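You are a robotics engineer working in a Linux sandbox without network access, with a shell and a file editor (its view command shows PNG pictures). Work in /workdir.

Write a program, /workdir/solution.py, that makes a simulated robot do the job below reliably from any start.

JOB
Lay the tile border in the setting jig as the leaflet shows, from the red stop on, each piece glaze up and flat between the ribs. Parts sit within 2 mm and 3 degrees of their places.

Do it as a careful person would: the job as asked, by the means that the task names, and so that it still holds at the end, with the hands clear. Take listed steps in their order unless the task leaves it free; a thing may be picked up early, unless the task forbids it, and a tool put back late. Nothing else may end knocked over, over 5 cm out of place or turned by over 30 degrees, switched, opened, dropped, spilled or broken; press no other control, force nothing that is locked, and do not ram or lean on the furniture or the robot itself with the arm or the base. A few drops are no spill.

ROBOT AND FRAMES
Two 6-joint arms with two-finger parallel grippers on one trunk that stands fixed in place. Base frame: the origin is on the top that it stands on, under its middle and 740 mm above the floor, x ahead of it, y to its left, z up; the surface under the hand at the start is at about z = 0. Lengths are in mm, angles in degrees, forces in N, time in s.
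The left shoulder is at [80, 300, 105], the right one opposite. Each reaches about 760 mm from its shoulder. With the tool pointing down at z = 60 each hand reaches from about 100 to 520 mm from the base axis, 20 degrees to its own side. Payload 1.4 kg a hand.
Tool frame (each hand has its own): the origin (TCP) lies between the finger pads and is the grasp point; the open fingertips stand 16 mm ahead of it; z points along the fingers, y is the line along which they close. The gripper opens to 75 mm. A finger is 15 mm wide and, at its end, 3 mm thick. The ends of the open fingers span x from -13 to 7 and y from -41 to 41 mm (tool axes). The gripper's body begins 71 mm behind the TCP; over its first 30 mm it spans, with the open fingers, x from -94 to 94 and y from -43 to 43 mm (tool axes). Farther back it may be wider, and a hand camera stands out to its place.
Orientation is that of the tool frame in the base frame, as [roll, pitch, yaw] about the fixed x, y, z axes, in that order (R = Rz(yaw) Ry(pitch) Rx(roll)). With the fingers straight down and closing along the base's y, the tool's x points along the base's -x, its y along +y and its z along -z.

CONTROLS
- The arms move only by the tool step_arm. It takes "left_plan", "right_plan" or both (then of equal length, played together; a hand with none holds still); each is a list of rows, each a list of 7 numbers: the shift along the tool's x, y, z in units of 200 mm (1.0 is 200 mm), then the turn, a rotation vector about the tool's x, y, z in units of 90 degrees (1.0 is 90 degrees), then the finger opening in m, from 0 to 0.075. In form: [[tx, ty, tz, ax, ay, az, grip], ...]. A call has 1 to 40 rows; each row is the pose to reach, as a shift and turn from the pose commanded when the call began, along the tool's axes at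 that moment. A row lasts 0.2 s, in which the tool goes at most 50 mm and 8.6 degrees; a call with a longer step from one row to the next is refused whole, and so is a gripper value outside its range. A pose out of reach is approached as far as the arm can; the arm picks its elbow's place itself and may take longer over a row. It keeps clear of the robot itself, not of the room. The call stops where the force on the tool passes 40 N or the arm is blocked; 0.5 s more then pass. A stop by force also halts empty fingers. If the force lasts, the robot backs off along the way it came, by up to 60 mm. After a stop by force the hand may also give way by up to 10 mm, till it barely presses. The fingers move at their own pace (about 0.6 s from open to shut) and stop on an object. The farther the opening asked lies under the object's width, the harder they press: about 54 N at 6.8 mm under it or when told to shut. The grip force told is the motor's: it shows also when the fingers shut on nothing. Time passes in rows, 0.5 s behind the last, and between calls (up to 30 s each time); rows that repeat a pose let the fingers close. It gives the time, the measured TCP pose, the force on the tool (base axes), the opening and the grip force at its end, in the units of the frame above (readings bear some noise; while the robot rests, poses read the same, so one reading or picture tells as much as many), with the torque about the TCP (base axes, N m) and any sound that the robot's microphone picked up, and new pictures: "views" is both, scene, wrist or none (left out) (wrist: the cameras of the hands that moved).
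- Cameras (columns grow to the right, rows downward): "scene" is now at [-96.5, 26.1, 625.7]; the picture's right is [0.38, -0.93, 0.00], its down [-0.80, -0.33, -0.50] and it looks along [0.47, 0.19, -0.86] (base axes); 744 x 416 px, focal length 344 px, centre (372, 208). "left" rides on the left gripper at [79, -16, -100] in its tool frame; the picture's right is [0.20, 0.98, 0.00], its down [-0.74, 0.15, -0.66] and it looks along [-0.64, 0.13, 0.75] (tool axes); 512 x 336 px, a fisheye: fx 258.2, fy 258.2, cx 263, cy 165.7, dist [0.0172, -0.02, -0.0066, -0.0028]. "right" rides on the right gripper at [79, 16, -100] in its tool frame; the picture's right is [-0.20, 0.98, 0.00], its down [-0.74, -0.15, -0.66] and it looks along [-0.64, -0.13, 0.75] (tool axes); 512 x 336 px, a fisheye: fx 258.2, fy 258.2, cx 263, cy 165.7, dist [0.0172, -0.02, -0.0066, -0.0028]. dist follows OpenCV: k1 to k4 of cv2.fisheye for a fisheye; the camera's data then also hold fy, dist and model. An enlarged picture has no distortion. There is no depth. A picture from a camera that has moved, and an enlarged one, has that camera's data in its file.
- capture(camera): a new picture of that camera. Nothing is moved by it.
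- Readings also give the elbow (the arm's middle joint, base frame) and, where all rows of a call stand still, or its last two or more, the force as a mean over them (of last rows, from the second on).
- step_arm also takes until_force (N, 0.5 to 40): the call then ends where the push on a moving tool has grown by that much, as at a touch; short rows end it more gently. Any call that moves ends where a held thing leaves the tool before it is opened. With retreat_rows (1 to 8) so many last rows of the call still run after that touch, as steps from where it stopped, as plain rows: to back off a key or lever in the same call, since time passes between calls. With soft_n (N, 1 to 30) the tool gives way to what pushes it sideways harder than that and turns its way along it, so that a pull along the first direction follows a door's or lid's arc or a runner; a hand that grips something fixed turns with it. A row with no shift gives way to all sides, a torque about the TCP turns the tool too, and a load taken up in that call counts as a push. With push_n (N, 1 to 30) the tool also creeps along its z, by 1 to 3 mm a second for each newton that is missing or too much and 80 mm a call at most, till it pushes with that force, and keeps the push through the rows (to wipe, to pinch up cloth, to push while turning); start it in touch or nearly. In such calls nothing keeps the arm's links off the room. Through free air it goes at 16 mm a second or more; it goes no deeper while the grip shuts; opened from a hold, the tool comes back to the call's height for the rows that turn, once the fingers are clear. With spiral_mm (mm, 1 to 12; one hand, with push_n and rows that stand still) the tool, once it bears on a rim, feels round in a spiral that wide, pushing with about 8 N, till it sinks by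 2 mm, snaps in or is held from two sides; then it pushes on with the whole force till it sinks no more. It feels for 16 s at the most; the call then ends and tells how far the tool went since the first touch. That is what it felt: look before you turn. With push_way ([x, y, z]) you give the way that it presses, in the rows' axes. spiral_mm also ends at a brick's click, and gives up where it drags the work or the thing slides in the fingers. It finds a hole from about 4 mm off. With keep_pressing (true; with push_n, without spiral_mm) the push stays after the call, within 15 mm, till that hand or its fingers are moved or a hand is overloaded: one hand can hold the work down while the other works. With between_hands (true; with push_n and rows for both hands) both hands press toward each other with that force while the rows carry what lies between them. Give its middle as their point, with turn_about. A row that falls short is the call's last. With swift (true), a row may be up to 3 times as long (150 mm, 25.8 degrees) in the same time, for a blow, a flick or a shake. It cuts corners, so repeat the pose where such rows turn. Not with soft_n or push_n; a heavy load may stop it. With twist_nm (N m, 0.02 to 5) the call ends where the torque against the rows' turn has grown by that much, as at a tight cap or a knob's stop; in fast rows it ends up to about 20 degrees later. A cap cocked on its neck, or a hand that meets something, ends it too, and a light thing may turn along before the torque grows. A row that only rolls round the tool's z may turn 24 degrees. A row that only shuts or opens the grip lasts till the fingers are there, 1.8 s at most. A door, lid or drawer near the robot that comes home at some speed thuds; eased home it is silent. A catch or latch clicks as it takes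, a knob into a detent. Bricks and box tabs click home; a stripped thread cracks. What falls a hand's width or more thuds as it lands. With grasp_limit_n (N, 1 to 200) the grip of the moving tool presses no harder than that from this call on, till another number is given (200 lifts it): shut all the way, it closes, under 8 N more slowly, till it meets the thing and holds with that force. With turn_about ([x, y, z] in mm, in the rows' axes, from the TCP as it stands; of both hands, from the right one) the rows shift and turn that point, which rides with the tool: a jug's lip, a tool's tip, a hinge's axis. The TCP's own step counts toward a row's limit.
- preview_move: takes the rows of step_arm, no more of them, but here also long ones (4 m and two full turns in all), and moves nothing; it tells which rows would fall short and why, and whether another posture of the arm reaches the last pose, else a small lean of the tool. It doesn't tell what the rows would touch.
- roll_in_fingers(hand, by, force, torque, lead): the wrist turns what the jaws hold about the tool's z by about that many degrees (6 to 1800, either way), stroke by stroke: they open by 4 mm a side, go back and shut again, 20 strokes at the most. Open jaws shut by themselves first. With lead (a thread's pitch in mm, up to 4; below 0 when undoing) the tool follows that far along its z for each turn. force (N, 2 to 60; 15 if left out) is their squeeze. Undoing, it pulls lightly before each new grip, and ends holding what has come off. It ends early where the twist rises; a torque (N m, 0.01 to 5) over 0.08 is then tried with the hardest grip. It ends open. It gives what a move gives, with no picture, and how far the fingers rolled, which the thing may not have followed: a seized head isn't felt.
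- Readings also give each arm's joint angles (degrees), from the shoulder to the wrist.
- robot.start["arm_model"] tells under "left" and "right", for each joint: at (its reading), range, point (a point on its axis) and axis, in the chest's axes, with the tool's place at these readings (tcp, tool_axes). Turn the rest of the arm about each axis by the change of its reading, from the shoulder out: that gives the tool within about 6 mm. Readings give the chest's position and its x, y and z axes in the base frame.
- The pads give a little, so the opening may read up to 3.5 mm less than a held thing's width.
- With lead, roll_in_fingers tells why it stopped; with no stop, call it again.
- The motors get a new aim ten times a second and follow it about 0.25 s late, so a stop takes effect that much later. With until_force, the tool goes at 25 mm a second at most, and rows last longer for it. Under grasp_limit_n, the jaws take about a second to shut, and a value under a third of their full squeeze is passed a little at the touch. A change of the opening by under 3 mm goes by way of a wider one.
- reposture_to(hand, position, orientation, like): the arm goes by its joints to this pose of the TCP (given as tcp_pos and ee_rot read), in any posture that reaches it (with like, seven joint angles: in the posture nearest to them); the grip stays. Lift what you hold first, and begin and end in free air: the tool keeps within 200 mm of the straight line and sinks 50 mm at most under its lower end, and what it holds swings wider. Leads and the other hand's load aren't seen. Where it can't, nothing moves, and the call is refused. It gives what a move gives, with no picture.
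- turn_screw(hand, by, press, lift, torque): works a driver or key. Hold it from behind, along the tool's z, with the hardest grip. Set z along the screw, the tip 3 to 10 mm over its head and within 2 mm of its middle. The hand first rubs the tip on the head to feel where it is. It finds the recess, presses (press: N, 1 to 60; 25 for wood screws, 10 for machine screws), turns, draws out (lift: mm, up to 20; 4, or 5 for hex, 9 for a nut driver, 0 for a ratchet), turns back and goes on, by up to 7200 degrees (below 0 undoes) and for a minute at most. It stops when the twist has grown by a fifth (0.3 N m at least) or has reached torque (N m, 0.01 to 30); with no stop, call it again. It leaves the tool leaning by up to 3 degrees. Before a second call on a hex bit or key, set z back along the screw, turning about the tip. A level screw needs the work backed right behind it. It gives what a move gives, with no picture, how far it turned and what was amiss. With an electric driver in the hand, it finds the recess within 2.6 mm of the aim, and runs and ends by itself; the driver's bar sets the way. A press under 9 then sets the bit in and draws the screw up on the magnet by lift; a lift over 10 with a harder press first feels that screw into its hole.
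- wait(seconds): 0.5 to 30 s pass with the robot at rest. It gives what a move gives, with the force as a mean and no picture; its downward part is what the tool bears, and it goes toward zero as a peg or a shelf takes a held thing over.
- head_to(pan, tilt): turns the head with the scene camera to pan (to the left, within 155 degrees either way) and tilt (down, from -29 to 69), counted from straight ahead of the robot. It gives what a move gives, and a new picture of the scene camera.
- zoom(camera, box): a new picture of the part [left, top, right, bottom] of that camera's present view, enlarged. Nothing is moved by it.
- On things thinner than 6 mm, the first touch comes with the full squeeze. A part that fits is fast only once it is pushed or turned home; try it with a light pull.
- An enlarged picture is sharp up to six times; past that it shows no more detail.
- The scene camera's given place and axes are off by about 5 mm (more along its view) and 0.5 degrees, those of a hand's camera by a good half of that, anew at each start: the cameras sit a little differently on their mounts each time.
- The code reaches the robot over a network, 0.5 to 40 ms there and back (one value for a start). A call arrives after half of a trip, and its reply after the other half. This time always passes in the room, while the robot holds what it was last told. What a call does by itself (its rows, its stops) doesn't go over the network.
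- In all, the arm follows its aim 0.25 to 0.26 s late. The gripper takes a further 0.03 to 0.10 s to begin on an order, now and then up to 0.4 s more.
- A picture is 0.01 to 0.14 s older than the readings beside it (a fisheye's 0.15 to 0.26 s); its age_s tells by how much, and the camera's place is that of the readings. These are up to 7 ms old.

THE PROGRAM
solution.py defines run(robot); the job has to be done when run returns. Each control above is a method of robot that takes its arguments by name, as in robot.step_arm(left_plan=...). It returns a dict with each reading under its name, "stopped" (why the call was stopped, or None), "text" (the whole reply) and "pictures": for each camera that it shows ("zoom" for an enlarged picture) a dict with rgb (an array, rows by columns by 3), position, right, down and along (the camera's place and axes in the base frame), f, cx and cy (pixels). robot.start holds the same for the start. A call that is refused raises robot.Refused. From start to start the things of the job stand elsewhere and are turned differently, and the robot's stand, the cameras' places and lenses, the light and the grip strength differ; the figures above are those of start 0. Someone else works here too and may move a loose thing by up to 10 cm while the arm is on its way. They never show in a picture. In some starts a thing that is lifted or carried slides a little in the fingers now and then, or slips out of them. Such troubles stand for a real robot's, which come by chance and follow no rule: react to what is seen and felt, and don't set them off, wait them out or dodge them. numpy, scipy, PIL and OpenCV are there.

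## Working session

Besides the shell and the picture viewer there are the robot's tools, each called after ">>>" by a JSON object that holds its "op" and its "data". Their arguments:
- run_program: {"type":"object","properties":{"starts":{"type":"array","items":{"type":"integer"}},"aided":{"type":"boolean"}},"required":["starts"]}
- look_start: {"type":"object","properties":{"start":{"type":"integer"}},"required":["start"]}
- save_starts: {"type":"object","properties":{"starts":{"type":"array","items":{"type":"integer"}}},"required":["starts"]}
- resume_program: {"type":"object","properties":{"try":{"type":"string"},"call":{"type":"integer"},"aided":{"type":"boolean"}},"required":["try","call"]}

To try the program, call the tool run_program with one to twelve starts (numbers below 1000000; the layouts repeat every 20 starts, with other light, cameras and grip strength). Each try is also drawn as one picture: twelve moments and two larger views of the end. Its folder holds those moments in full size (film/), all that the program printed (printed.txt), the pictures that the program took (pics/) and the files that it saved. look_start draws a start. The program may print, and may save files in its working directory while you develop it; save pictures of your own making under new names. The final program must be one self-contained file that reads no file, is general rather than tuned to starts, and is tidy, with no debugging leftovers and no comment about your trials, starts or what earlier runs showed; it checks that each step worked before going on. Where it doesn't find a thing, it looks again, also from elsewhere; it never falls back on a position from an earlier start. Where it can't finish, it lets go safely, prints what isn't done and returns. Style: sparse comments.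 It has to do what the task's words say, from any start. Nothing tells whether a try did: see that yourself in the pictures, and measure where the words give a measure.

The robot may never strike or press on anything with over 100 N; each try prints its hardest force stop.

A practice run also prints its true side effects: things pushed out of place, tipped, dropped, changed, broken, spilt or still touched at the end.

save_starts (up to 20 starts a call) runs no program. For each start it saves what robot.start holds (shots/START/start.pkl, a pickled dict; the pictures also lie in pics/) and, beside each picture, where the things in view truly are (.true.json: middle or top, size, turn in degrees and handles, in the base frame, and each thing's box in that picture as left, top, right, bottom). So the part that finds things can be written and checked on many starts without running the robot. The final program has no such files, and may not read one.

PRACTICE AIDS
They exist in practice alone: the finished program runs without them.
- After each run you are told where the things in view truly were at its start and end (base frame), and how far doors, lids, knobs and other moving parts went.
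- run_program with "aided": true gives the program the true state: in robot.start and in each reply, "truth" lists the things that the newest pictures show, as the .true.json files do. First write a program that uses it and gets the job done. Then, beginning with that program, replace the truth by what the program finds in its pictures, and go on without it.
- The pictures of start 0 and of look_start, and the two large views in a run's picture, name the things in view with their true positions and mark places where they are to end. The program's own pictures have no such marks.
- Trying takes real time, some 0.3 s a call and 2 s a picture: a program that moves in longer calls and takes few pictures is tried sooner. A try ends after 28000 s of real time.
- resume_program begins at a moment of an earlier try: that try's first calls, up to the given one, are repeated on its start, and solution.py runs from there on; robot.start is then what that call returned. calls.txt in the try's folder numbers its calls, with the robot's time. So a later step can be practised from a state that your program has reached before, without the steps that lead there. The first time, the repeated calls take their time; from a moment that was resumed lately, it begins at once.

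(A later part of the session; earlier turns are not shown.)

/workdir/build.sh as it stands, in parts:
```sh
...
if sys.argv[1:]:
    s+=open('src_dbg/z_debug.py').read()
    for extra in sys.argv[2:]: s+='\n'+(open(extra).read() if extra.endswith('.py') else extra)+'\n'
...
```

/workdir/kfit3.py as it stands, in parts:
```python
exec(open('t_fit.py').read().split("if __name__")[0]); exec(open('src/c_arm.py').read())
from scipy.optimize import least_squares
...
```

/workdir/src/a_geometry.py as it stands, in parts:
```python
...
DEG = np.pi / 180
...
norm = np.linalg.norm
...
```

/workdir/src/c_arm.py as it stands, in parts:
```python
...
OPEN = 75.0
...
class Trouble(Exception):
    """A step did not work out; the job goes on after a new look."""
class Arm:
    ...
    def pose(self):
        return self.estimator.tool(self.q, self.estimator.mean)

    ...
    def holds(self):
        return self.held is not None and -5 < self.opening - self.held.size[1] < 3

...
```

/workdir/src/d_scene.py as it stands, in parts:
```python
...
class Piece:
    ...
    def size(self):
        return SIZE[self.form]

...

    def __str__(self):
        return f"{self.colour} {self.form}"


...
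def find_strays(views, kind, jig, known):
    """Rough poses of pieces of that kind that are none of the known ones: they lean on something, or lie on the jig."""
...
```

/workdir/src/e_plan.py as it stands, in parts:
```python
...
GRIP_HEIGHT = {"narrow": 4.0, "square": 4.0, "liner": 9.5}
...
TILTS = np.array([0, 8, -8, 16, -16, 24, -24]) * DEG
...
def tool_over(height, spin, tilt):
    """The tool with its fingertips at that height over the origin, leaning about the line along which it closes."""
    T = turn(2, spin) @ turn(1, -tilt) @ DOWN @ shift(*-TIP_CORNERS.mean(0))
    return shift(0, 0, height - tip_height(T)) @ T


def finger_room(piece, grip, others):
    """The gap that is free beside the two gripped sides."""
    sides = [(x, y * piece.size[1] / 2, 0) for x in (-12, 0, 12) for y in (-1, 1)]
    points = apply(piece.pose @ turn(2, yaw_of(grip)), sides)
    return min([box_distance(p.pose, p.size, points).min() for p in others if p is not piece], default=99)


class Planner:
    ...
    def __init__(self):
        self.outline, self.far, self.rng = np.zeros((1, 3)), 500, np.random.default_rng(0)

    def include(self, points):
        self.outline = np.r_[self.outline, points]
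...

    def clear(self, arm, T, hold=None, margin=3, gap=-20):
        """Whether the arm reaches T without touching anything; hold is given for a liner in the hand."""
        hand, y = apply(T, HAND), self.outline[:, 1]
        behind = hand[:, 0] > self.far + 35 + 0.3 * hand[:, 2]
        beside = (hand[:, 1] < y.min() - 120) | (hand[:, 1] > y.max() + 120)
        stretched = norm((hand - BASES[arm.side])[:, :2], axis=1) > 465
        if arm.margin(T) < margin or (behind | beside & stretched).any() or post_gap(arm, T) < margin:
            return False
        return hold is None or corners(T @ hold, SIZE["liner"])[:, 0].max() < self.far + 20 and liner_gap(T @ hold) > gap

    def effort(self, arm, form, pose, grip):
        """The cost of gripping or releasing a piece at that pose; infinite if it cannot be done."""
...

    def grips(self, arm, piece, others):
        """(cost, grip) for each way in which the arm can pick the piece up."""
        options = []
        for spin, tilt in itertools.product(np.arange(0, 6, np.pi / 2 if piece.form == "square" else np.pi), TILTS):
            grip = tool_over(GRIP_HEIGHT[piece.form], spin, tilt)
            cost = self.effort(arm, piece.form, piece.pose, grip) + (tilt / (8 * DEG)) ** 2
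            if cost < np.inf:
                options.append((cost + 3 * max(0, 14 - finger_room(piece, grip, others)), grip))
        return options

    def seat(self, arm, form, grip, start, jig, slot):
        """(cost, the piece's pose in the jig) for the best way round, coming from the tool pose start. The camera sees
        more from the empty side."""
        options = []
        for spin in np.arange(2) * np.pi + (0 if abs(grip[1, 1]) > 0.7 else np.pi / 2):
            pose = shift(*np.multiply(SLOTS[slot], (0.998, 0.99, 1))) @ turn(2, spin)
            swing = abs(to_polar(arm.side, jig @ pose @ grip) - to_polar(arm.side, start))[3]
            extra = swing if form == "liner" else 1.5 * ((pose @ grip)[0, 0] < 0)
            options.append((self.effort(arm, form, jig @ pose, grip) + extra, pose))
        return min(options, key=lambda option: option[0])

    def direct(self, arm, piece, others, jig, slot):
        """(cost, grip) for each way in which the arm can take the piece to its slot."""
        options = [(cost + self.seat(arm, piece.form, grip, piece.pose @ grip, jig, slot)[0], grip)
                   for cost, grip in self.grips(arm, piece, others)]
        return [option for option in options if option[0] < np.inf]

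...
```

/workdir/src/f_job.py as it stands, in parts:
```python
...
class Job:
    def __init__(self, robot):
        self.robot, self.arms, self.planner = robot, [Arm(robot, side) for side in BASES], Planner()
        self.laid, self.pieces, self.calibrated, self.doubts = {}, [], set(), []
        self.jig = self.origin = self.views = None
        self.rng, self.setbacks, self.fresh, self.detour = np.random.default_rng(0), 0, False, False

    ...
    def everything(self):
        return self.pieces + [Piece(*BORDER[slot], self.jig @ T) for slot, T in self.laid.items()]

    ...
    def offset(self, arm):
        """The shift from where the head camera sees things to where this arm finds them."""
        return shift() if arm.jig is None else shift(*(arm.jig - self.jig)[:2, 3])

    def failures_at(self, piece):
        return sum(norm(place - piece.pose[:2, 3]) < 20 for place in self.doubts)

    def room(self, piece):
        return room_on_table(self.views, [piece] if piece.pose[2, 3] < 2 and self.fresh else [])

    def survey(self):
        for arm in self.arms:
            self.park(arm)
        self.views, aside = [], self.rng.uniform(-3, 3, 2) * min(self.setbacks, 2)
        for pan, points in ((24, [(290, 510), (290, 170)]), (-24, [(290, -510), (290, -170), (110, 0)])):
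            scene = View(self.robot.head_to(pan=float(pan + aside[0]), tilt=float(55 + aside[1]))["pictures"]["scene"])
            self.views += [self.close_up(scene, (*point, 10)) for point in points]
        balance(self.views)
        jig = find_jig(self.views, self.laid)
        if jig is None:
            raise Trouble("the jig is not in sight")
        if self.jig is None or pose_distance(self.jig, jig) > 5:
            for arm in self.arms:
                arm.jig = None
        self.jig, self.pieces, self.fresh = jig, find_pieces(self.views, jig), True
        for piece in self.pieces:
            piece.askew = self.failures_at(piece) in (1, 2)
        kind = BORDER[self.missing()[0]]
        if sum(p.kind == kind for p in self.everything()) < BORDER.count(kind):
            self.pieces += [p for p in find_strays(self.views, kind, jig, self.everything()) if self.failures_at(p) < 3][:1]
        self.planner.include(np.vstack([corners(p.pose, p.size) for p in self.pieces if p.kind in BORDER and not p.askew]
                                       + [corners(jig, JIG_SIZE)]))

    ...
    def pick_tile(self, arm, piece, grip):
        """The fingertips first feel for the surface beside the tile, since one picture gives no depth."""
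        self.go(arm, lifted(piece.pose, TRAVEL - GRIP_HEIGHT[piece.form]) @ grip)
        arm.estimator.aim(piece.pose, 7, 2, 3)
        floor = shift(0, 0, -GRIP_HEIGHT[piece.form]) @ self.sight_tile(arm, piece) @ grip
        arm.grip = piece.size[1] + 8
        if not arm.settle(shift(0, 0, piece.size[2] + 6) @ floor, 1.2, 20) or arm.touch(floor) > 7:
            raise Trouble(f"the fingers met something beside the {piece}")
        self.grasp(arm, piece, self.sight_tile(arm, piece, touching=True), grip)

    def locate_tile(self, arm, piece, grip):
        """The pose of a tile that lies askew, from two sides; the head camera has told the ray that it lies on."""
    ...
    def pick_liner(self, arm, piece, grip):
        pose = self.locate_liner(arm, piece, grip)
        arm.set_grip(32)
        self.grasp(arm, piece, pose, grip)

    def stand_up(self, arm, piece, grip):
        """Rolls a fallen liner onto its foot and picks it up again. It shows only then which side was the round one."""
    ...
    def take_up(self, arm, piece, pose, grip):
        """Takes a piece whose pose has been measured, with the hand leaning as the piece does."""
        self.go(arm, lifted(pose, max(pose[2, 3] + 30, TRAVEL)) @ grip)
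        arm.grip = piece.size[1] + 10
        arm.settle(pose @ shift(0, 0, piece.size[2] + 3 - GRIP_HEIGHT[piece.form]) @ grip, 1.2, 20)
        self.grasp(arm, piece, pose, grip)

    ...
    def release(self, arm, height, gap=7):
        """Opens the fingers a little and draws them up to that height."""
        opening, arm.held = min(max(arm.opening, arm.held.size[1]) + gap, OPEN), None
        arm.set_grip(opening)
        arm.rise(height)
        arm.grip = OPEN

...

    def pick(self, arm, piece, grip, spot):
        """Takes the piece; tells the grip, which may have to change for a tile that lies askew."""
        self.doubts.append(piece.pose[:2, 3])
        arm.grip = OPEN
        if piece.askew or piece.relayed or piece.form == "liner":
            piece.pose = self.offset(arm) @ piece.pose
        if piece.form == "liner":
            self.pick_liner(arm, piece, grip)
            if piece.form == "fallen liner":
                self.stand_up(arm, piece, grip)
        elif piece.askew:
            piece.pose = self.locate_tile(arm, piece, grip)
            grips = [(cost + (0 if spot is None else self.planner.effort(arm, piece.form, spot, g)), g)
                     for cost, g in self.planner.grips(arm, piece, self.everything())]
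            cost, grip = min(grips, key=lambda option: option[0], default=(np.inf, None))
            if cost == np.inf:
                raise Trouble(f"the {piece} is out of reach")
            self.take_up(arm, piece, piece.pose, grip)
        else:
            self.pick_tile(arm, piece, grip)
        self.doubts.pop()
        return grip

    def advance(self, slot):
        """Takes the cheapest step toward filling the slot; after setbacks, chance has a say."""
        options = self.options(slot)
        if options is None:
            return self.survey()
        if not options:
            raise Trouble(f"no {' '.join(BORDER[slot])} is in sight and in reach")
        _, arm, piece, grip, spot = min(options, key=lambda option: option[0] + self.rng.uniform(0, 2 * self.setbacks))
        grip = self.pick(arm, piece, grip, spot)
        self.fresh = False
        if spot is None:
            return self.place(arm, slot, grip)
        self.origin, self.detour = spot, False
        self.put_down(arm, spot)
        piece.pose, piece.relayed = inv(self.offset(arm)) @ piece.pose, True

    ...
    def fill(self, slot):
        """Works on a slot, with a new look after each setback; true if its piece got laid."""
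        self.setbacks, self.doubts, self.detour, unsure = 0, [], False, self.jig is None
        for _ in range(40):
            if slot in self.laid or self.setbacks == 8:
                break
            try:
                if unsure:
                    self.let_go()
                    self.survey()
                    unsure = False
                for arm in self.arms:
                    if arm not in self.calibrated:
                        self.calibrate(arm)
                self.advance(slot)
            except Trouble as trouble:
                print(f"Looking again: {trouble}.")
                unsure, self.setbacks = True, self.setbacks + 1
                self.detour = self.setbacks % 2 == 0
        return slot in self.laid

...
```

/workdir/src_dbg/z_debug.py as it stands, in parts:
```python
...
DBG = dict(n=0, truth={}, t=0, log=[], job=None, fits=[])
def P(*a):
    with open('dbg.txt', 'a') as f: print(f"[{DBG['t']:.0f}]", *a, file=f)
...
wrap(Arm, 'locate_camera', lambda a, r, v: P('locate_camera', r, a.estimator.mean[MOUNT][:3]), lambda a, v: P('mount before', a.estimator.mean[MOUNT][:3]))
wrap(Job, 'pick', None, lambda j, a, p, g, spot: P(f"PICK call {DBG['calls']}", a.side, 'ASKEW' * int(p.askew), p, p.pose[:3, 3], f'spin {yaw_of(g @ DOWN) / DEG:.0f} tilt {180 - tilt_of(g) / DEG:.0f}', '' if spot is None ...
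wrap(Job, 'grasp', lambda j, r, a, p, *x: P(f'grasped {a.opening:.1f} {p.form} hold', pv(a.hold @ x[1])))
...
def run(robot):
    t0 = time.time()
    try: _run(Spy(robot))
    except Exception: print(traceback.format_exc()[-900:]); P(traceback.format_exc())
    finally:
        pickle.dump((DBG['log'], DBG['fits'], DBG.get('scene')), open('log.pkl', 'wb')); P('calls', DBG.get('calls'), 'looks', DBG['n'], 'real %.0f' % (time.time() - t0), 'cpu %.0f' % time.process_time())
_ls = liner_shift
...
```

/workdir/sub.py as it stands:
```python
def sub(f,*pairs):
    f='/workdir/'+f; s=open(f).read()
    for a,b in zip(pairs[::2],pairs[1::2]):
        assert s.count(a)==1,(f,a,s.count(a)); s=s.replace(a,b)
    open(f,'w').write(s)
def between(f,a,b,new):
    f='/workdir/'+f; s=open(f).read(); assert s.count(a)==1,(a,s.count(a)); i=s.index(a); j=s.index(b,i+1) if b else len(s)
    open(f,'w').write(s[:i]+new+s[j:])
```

```bash
cd /workdir && python - <<'E'
from sub import *
sub('src/d_scene.py','''    def __str__(self):
        return f"{self.colour} {self.form}"
''','''    def width(self, grip):
        """Between the fingers; the grip may also be given as its inverse, the hold."""
        return self.size[int(abs(grip[1, 1]) > 0.7)]

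    def __str__(self):
        return f"{self.colour} {self.form}"
''')
sub('src/c_arm.py','self.opening - self.held.size[1] < 3','self.opening - self.held.width(self.hold) < 3')
sub('src/e_plan.py','(x, y * piece.size[1] / 2, 0)','(x, y * piece.width(grip) / 2, 0)',
'''        self.outline, self.far, self.rng = np.zeros((1, 3)), 500, np.random.default_rng(0)
''','''        self.outline, self.far, self.rng = np.zeros((1, 3)), 500, np.random.default_rng(0)
        self.failures = []
''',
'''    def clear(self, arm, T''','''    def failures_at(self, piece):
        """The tool poses in which picking failed at that piece."""
        return [T for T in self.failures if norm((T - piece.pose)[:2, 3]) < 22]

    def clear(self, arm, T''')
between('src/e_plan.py','    def grips(self','    def seat(self','''    def grips(self, arm, piece, others):
        """(cost, grip) for each way in which the arm can pick the piece up."""
        options = []
        for spin, tilt in itertools.product(np.arange(0, 6, np.pi if piece.form == "liner" else np.pi / 2), TILTS):
            grip = tool_over(GRIP_HEIGHT[piece.form], spin, tilt)
            cost = self.effort(arm, piece.form, piece.pose, grip) + (tilt / (8 * DEG)) ** 2
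            if cost < np.inf:
                tried = sum(abs(T[:, 1] @ piece.pose @ grip[:, 1]) > 0.7 for T in self.failures_at(piece))
                crosswise = piece.width(grip) != piece.size[1]
                options.append((cost + 3 * max(0, 14 - finger_room(piece, grip, others)) + 6 * tried + 9 * crosswise, grip))
        return options

''')
sub('src/e_plan.py','''                   for cost, grip in self.grips(arm, piece, others)]
''','''                   for cost, grip in self.grips(arm, piece, others) if piece.width(grip) == piece.size[1]]
''')
sub('src/f_job.py','self.laid, self.pieces, self.calibrated, self.doubts = {}, [], set(), []','self.laid, self.pieces, self.calibrated = {}, [], set()',
'''    def failures_at(self, piece):
        return sum(norm(place - piece.pose[:2, 3]) < 20 for place in self.doubts)

''','',
'piece.askew = self.failures_at(piece) in (1, 2)','piece.askew = len(self.planner.failures_at(piece)) in (1, 2)',
'''            self.pieces += [p for p in find_strays(self.views, kind, jig, self.everything()) if self.failures_at(p) < 3][:1]
''','''            self.pieces += [p for p in find_strays(self.views, kind, jig, self.everything())
                            if len(self.planner.failures_at(p)) < 3 and p.pose[0, 3] < self.planner.far + 15][:1]
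''',
'arm.grip = piece.size[1] + 8','arm.grip = piece.width(grip) + 8',
'arm.grip = piece.size[1] + 10','arm.grip = piece.width(grip) + 10',
'max(arm.opening, arm.held.size[1]) + gap','max(arm.opening, arm.held.width(arm.hold)) + gap',
'self.setbacks, self.doubts, self.detour, unsure = 0, [], False, self.jig is None','self.setbacks, self.planner.failures, self.detour, unsure = 0, [], False, self.jig is None')
between('src/f_job.py','    def pick(self','    def advance(self','''    def pick_askew(self, arm, piece, grip, spot, slot):
        """Takes a tile that does not lie flat; tells the grip, which is chosen once the tile's pose is known."""
        piece.pose, planner = self.locate_tile(arm, piece, grip), self.planner
        if spot is None:
            grips = planner.direct(arm, piece, self.everything(), self.jig, slot)
        else:
            grips = [(cost + planner.effort(arm, piece.form, spot, g), g)
                     for cost, g in planner.grips(arm, piece, self.everything())]
        cost, grip = min(grips, key=lambda option: option[0], default=(np.inf, None))
        if cost == np.inf:
            raise Trouble(f"the {piece} is out of reach")
        self.take_up(arm, piece, piece.pose, grip)
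        return grip

    def pick(self, arm, piece, grip, spot, slot):
        """Takes the piece; tells the grip that it was taken with."""
        attempt, arm.grip = piece.pose @ grip, OPEN
        if piece.askew or piece.relayed or piece.form == "liner":
            piece.pose = self.offset(arm) @ piece.pose
        try:
            if piece.form == "liner":
                self.pick_liner(arm, piece, grip)
                if piece.form == "fallen liner":
                    self.stand_up(arm, piece, grip)
            elif piece.askew:
                grip = self.pick_askew(arm, piece, grip, spot, slot)
            else:
                self.pick_tile(arm, piece, grip)
        except Trouble:
            self.planner.failures.append(attempt)
            raise
        return grip

''')
sub('src/f_job.py','grip = self.pick(arm, piece, grip, spot)','grip = self.pick(arm, piece, grip, spot, slot)')
sub('src_dbg/z_debug.py','lambda j, a, p, g, spot: P(f"PICK','lambda j, a, p, g, spot, slot: P(f"PICK',
"pickle.dump((DBG['log'], DBG['fits'], DBG.get('scene')), open('log.pkl', 'wb'));","pickle.dump((DBG['log'], DBG['fits'], None), open('log.pkl', 'wb')) if DBG['n'] < 45 else None; pickle.dump(DBG.get('scene', [])[:35], open('scene.pkl', 'wb'));")
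E
grep -n 'doubts\|size\[1\]' src/*.py | cut -c1-170; cat src_dbg/inject.py | head -5; (timeout 560 python t_scene2.py 025_start2 026_start3 026_start5 020_start1 2>&1 | cut -c1-200)
```

```text
src/a_geometry.py:89:    return apply(T, [(i * size[0] / 2, j * size[1] / 2, 0) for i in (-1, 1) for j in (-1, 1)])
src/e_plan.py:88:                crosswise = piece.width(grip) != piece.size[1]
src/e_plan.py:106:                   for cost, grip in self.grips(arm, piece, others) if piece.width(grip) == piece.size[1]]
src/e_plan.py:116:        return itertools.islice((T for T in spots if room(apply(T, axis)).min() > piece.size[1] / 2 + 18), 800)
# dev only: lets pieces fall in mid-swing
_route = Planner.route
IRNG = np.random.default_rng(int(time.time() * 1000) % 100000)
_follow = Arm.follow
def follow(self, poses, **k):
020_start15_2 white square tile z[4.0, 39.0]:white square z4.0 dyaw 8
020_start18_0 EXTRA orange narrow [461. 524.   4.] | MISSED orange narrow tile [447.0, 507.0, 10.0] tilt 0
020_start19_0 EXTRA black liner [ 311. -197.    4.] | MISSED black pencil liner [333.0, -201.0, 15.0] tilt 0
61 surveys, mean 3.9 max 4.5 s
```

```bash
cd /workdir && cat build.sh && wc -l src/*.py src_dbg/*.py
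```

```text
#!/bin/bash
cd /workdir
python - "$@" <<'P'
import sys,glob
s='\n\n'.join(open(f).read().rstrip('\n')+'\n' for f in sorted(glob.glob('src/*.py')))
if sys.argv[1:]:
    s+=open('src_dbg/z_debug.py').read()
    for extra in sys.argv[2:]: s+='\n'+(open(extra).read() if extra.endswith('.py') else extra)+'\n'
open('solution.py','w').write(s); compile(s,'solution.py','exec')
P
   97 src/a_geometry.py
  261 src/b_vision.py
  365 src/c_arm.py
  237 src/d_scene.py
  225 src/e_plan.py
  514 src/f_job.py
   20 src_dbg/inject.py
   16 src_dbg/topple.py
  124 src_dbg/z_debug.py
 1859 total
```

```bash
cd /workdir && cat src/a_geometry.py src/b_vision.py
```

```text
"""Lays the tile border in the setting jig.

The head camera finds the jig and the pieces. Each arm calibrates itself on the jig's ribs, and the hand cameras
measure every grasp and every placement. Pieces out of the laying arm's reach are passed over by way of the table.
Lengths are in mm, angles in radians.
"""
import itertools
from contextlib import suppress
from dataclasses import dataclass

import cv2
import numpy as np
from scipy import ndimage
from scipy.linalg import block_diag
from scipy.spatial import ConvexHull
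from scipy.spatial.transform import Rotation

DEG = np.pi / 180
inv = np.linalg.inv
norm = np.linalg.norm

# The leaflet's order from the red stop on; the two liners follow.
BORDER = [("blue", "narrow"), ("white", "square"), ("orange", "narrow"), ("green", "square"),
          ("orange", "narrow"), ("white", "square"), ("blue", "narrow"), ("green", "square"),
          ("black", "liner"), ("black", "liner")]
SIZE = {"narrow": (23, 48, 12), "square": (48, 48, 12), "liner": (308, 16, 22), "fallen liner": (308, 22, 16)}
JOINT = 3.4
JIG_SIZE = (340, 124, 31)
JIG_FLOOR = 22.0
TRAY_FLOOR = 4.0
BOUNDS = np.cumsum([0] + [SIZE[form][0] + JOINT for _, form in BORDER[:8]])
BOUNDS = BOUNDS - BOUNDS[-1] / 2
SLOTS = [(x, 0, 0) for x in (BOUNDS[1:] + BOUNDS[:-1]) / 2] + [(0, s * (32 + JOINT), 0) for s in (-1, 1)]


# ---------------------------------------------------------------- geometry

def shift(x=0.0, y=0.0, z=0.0):
    T = np.eye(4)
    T[:3, 3] = x, y, z
    return T


def turn(axis, angle):
    T = np.eye(4)
    i, j = (axis + 1) % 3, (axis + 2) % 3
    T[i, i] = T[j, j] = np.cos(angle)
    T[j, i] = np.sin(angle)
    T[i, j] = -T[j, i]
    return T


def flat_pose(x, y, z, yaw):
    return shift(x, y, z) @ turn(2, yaw)


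def from_vector(v):
    T = shift(*v[:3])
    T[:3, :3] = Rotation.from_rotvec(v[3:]).as_matrix()
    return T


def to_vector(T):
    return np.r_[T[:3, 3], Rotation.from_matrix(T[:3, :3]).as_rotvec()]


def apply(T, X):
    return np.asarray(X, float) @ T[:3, :3].T + T[:3, 3]


def yaw_of(T):
    return np.arctan2(T[1, 0], T[0, 0])


def tilt_of(T):
    return np.arccos(np.clip(T[2, 2], -1, 1))


def pose_distance(A, B):
    return norm(to_vector(inv(A) @ B) * np.repeat([1, 150], 3))


def spread(xy, z, tilt, yaw):
    """Standard deviations of a pose, the angles given in degrees."""
    return np.array([xy, xy, z, tilt * DEG, tilt * DEG, yaw * DEG])


def corners(T, size):
    return apply(T, [(i * size[0] / 2, j * size[1] / 2, 0) for i in (-1, 1) for j in (-1, 1)])


def box_distance(T, size, X):
    """Distance, seen from above, from the points X to a box."""
    local = (np.asarray(X)[..., :2] - T[:2, 3]) @ turn(2, yaw_of(T))[:2, :2]
    return norm(np.maximum(abs(local) - np.array(size[:2]) / 2, 0), axis=-1)


# ---------------------------------------------------------------- pictures and edge models

ANY, YELLOW, DARK = range(3)
TILE_BEVEL, GLAZE_LINE = 0.9, 9.8
MIRRORING, GRAZE = 0.4, 0.78


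class View:
    """An undistorted picture and its camera's pose."""

    def __init__(self, picture, pose=None):
        self.rgb = picture["rgb"].astype(np.float32)
        self.f, self.centre = picture["f"], np.array([picture["cx"], picture["cy"]])
        self.pose = camera_pose(picture) if pose is None else pose
        self.blocked = np.zeros(self.rgb.shape[:2], np.uint8)

    def project(self, X):
        c = apply(inv(self.pose), X)
        return c[..., :2] / np.maximum(c[..., 2:], 1e-3) * self.f + self.centre

    def sample(self, image, pixels):
        """Values of the image at the pixels, and which of these lie inside it."""
        p = (pixels - 0.5).astype(np.float32)
        inside = ((p >= 0) & (p <= np.array(image.shape[1::-1]) - 1)).all(-1)
        rows = p.reshape(-1, p.shape[-2], 2)
        values = cv2.remap(image, rows[..., 0], rows[..., 1], cv2.INTER_LINEAR, borderMode=cv2.BORDER_REPLICATE)
        return values.reshape(p.shape[:-1] + image.shape[2:]), inside

    def block(self, X):
        """Marks what a convex body with these corners hides."""
        outline = cv2.convexHull(np.clip(self.project(X), -9999, 9999).astype(np.int32))
        cv2.fillConvexPoly(self.blocked, outline, 1)


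def camera_pose(picture):
    T = shift(*picture["position"])
    u, _, v = np.linalg.svd(np.array([picture["right"], picture["down"], picture["along"]]).T)
    T[:3, :3] = u @ v
    return T


def yellowness(rgb):
    r, g, b = rgb[..., 0], rgb[..., 1], rgb[..., 2]
    return np.minimum(r, g) - b - 0.5 * abs(r - g)


def edge_points(a, b, outward, kind, step, slack, glazed=False):
    """Rows of (point, half of its stretch, outward direction, kind, slack, glazed, label) along the edge from a to b.
    The whole edge may show a slack's width off its place; a glazed outline may also shrink, as its rim mirrors."""
    a, b = np.asarray(a, float), np.asarray(b, float)
    n = max(1, round(norm(b - a) / step))
    X = a + (b - a) * (np.arange(n)[:, None] + 0.5) / n
    return np.c_[X, np.tile(np.r_[(b - a) / n * 0.4, outward, kind, slack, glazed, hash((*a, *b))], (n, 1))]


def hidden_by(T, size, eye, X, margin=0.6):
    """Which of the points X a box hides from the eye."""
    e, d = apply(inv(T), eye), (X - eye) @ T[:3, :3] + 1e-9
    half = np.array(size) / 2
    t = (np.array([-half - margin, half + margin])[:, None] + [0, 0, half[2]] - e) / d
    return t.min(0).max(-1) < np.minimum(t.max(0).min(-1), 1)


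def outline(hull, eye):
    """The ends and the outward direction of each edge that bounds a convex body as the eye sees it."""
    facing = hull.equations @ np.r_[eye, 1] > 0
    for face in np.flatnonzero(facing):
        for k, other in enumerate(hull.neighbors[face]):
            a, b = hull.points[np.delete(hull.simplices[face], k)]
            if not facing[other] and norm(a - b) > 1.5:
                outward = np.cross(b - a, a - eye)
                yield a, b, outward * np.sign(outward @ (a - hull.points.mean(0))) / norm(outward)


class TileShape:
    """A tile, without the edges under a given height. A shape's origin is the middle of its underside."""

    def __init__(self, form, lowest=-1):
        self.form, self.half, self.lowest = form, np.array(SIZE[form][:2]) / 2, lowest
        h, bevel = SIZE[form][2], TILE_BEVEL
        rings = ((0, 0), (0, h - bevel), (0.3 * bevel, h - 0.3 * bevel), (bevel, h))
        self.hull = ConvexHull(np.vstack([corners(shift(0, 0, z), 2 * (self.half - cut)) for cut, z in rings]))

    def edges(self, eye):
        rows = [edge_points(a, b, outward, ANY, 2.5, 0.12, min(a[2], b[2]) > GLAZE_LINE)
                for a, b, outward in outline(self.hull, eye)]
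        for axis, sign in itertools.product((0, 1), (-1, 1)):
            outward, along = np.eye(3)[axis] * sign, np.eye(3)[1 - axis] * (self.half[1 - axis] - 1)
            middle = outward * self.half[axis] + [0, 0, GLAZE_LINE]
            if (eye - middle) @ outward > 0.15 * norm(eye - middle):
                rows.append(edge_points(middle - along, middle + along, [0, 0, 1], ANY, 2.5, 0.35))
        rows = np.vstack(rows)
        return rows[rows[:, 2] > self.lowest]


class LinerShape:
    """A liner's dark outline. Seen from above, its flat sides mirror their surroundings and do not count."""

    def __init__(self, form, ends):
        self.form, self.ends, (length, width, height) = form, ends, SIZE[form]
        self.shoulder = height - width / 2
        arc = [(width / 2 * np.cos(t), self.shoulder + width / 2 * np.sin(t)) for t in np.linspace(0, np.pi, 13)]
        self.hull, self.undercut = (
            ConvexHull([(x, y, z) for x in (-length / 2, length / 2) for y, z in arc + [(-foot, 0), (foot, 0)]])
            for foot in (width / 2, width / 2 - MIRRORING * self.shoulder))

    def edges(self, eye):
        rows, steep = [], abs(eye[1]) < MIRRORING * (eye[2] - self.shoulder)
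        for a, b, outward in outline(self.undercut if steep else self.hull, eye):
            if norm(a - b) < 99:
                rows += [edge_points(a, b, outward, DARK, 1.4, 0.12, True)] * self.ends
            elif a[2] > self.shoulder:
                rows.append(edge_points(a, b, outward, DARK, 8, 0.12, True))
            else:
                rows.append(edge_points(a, b, outward, DARK, 12, 0.8 if a[2] else 1.5))
        rows = np.vstack(rows)
        rays = rows[:, :3] - eye
        return rows[abs(rays[:, 0]) < GRAZE * norm(rays, axis=1)]


SHAPES = {form: LinerShape(form, False) if "liner" in form else TileShape(form) for form in SIZE}
WHOLE = {**SHAPES, "liner": LinerShape("liner", True)}
TOPS = {form: TileShape(form, 6) for form in ("narrow", "square")}


class JigShape:
    """The yellow ribs and frame, with the pieces laid so far; the origin is the middle of the floor."""

    def __init__(self, laid=()):
        self.laid = dict(laid)
        rib = np.array([[-0.9, 0], [-0.9, 3.2], [0, 4], [0.9, 3.2], [0.9, 0]])
        frame = np.array([[0, 0], [0, 5.9], [-4.3, 5.9], [-4.4, 0]])
        self.bars = [(1, 22, rib + [x, 0]) for x in BOUNDS[1:-1]]
        for sign in (-1, 1):
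            self.bars += [(0, 152, rib + [sign * (24 + JOINT / 2), 0]),
                          (0, 153, (frame + [48.6, 0]) * [sign, 1]), (1, 43, (frame + [159.1, 0]) * [sign, 1])]

    def edges(self, eye):
        rows = []
        for axis, half, section in self.bars:
            along, across = np.eye(3)[axis], np.eye(3)[1 - axis]
            angle = np.arctan2(section[:, 0] - eye[1 - axis], eye[2] - section[:, 1])
            for sign, k in ((-1, angle.argmin()), (1, angle.argmax())):
                if section[k, 1] > 0:
                    middle = across * section[k, 0] + [0, 0, section[k, 1]]
                    rows.append(edge_points(middle - along * half, middle + along * half, across * sign, YELLOW, 6, 0.06))
        rows = np.vstack(rows)
        owner = np.full(len(rows), -1)
        for slot, T in self.laid.items():
            if BORDER[slot][1] != "liner":
                E = TOPS[BORDER[slot][1]].edges(apply(inv(T), eye))[::2]
                turned = [E[:, k:k + 3] @ T[:3, :3].T for k in (3, 6)]
                rows = np.r_[rows, np.c_[apply(T, E[:, :3]), *turned, E[:, 9:] * [1, 0, 1, 1] + [0, 0.4, 0, 1e9 * slot]]]
                owner = np.r_[owner, np.full(len(E), slot)]
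        keep = np.ones(len(rows), bool)
        for slot, T in self.laid.items():
            keep &= (owner == slot) | ~hidden_by(T, SIZE[BORDER[slot][1]], eye, rows[:, :3], 0.3)
        return rows[keep]


# ---------------------------------------------------------------- fitting a model to pictures

@dataclass
class Fit:
    pose: np.ndarray
    information: np.ndarray
    points: np.ndarray
    found: np.ndarray

    def support(self, where=slice(None)):
        """The share of the expected edge points that the pictures bear out."""
        found = self.found[where]
        return found.sum() / max(len(found), 6)


def trace(view, shape, T, pivot, sigma, least, boxes):
    """Edge strength across each visible model edge, and how a change of the pose moves that edge."""
    eye = view.pose[:3, 3]
    E = shape.edges(apply(inv(T), eye))
    X = apply(T, E[:, :3])
    at = view.project(X)
    blocked, keep = view.sample(view.blocked, at)
    keep &= blocked == 0
    for box, size in boxes:
        keep &= ~hidden_by(box, size, eye, X)
    E, X, at = E[keep], X[keep], at[keep]
    if not len(E):
        return None
    along = view.project(apply(T, E[:, :3] + E[:, 3:6] * 0.1)) * 10 - at * 10
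    normal = along[:, ::-1] * [-1, 1] / (norm(along, axis=1, keepdims=True) + 1e-9)
    normal *= np.sign(((view.project(apply(T, E[:, :3] + E[:, 6:9] * 0.1)) - at) * normal).sum(1))[:, None]
    moved = [apply(T @ pivot @ from_vector(step) @ inv(pivot), E[:, :3]) for step in np.eye(6) * 1e-4]
    jacobian = np.array([((view.project(Y) - at) * normal).sum(1) for Y in moved]).T / 1e-4
    reach = int(np.clip(3 * np.percentile(norm(jacobian * sigma, axis=1), 80), least, 130))
    offsets = np.arange(-reach - 1, reach + 1.1, 0.5)
    grid = (at[:, None, None] + np.linspace(-1, 1, 5)[:, None, None] * along[:, None, None]
            + offsets[:, None] * normal[:, None, None])
    profile = view.sample(view.rgb, grid)[0].mean(1)
    inner, outer = profile[:, :-4], profile[:, 4:]
    level = 0.5 * (inner + outer).mean(-1) + 0.3 * np.median(view.rgb[::8, ::8]) + 5
    kind = E[:, 9:10]
    strength = np.select([kind == YELLOW, kind == DARK], [yellowness(inner) - yellowness(outer), (outer - inner).mean(-1)],
                         norm(outer - inner, axis=-1)) / level
    scale = view.f / norm(X - eye, axis=1, keepdims=True)
    bias = np.c_[0.5 * E[:, 11:12] * scale, (E[:, 12:] == np.unique(E[:, 12])) * np.hypot(E[:, 10:11] * scale, 0.1)]
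    return E[:, :3], jacobian, np.maximum(strength, 0), reach, bias


def anneal(traces, sigma):
    """The change of pose that lays the most model points on edges."""
    rng = np.random.default_rng(0)
    V = rng.normal(size=(3000, 6)) * sigma * 1.3
    for stage in range(9):
        noise, score = 0.35 * 0.7 ** stage, -0.5 * ((V / sigma) ** 2).sum(1) / 300
        for _, jacobian, strength, reach, _ in traces:
            peaks = np.where(strength >= ndimage.maximum_filter1d(strength, 5, axis=1), np.tanh(strength / 0.25), 0)
            width = max(2.5, noise * reach * 0.5)
            bell = -np.minimum((np.arange(-int(width * 2), int(width * 2) + 1) / width) ** 2 / 2, 9)[None]
            soft = np.exp(ndimage.grey_dilation(np.log(peaks + 1e-4), structure=bell))
            index = np.clip(np.rint((V @ jacobian.T + reach) * 2).astype(int), 0, 4 * reach)
            score += soft[np.arange(len(soft)), index].sum(1) / sum(len(t[0]) for t in traces)
        best = V[np.argsort(-score)[:50]]
        V = np.r_[best, np.repeat(best, 20, 0) + rng.normal(size=(1000, 6)) * sigma * noise]
    return best[0]


def polish(traces, away, sigma):
    """A robust least-squares step of the pose, whose prior lies a step of -away from it, to the nearest edges."""
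    points, jacobian, strength = (np.concatenate([t[k] for t in traces]) for k in range(3))
    jacobian = np.c_[jacobian, np.concatenate([t[4][:, 0] for t in traces]), block_diag(*[t[4][:, 1:] for t in traces])]
    offsets, rows = np.arange(-4, 4.1, 0.5), np.arange(len(points))
    k = (strength * np.exp(-offsets ** 2 / 10))[:, 1:-1].argmax(1) + 1
    for _ in range(2):
        k = np.clip(k + np.argmax([strength[rows, k + d] for d in (-1, 0, 1)], 0) - 1, 1, len(offsets) - 2)
    a, b, c = (strength[rows, k + d] for d in (-1, 0, 1))
    offset = offsets[k] + 0.25 * np.clip((c - a) / np.maximum(2 * b - a - c, 1e-6), -1, 1)
    biases = np.ones(jacobian.shape[1] - 6)
    prior, away, step, seen = np.r_[sigma ** -2, biases], np.r_[away, 0 * biases], np.zeros(jacobian.shape[1]), b > 0.07
    for scale in (2.0, 1.4, 1.0, 0.7, 0.7):
        weight = 2 * seen * np.minimum(b / 0.2, 1) / (1 + ((offset - jacobian @ step) / scale) ** 2) ** 2
        H = jacobian.T @ (jacobian * weight[:, None])
        step = np.linalg.solve(H + np.diag(prior), jacobian.T @ (weight * offset) - prior * away)
    information = H[:6, :6] - H[:6, 6:] @ np.linalg.solve(H[6:, 6:] + np.diag(biases), H[6:, :6])
    return step[:6], Fit(None, information, points, seen & (abs(offset - jacobian @ step) < 0.8))


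def fit(shape, T, views, sigma, pivot=(0, 0, 0), boxes=(), search=2):
    """Refines the pose T, which is known to within sigma about the pivot, so that the shape matches the views."""
    pivot, prior = shift(*pivot), T
    result = Fit(T, np.zeros((6, 6)), np.zeros((0, 3)), np.zeros(0, bool))
    for stage in range(search + 3):
        width = sigma * 0.5 ** stage if stage < search else 0
        traces = [t for view in views if (t := trace(view, shape, T, pivot, width, 4, boxes))]
        if not traces:
            break
        if stage < search:
            step = anneal(traces, width)
        else:
            step, result = polish(traces, to_vector(inv(prior @ pivot) @ T @ pivot), sigma)
        T = result.pose = T @ pivot @ from_vector(step) @ inv(pivot)
    return result
```

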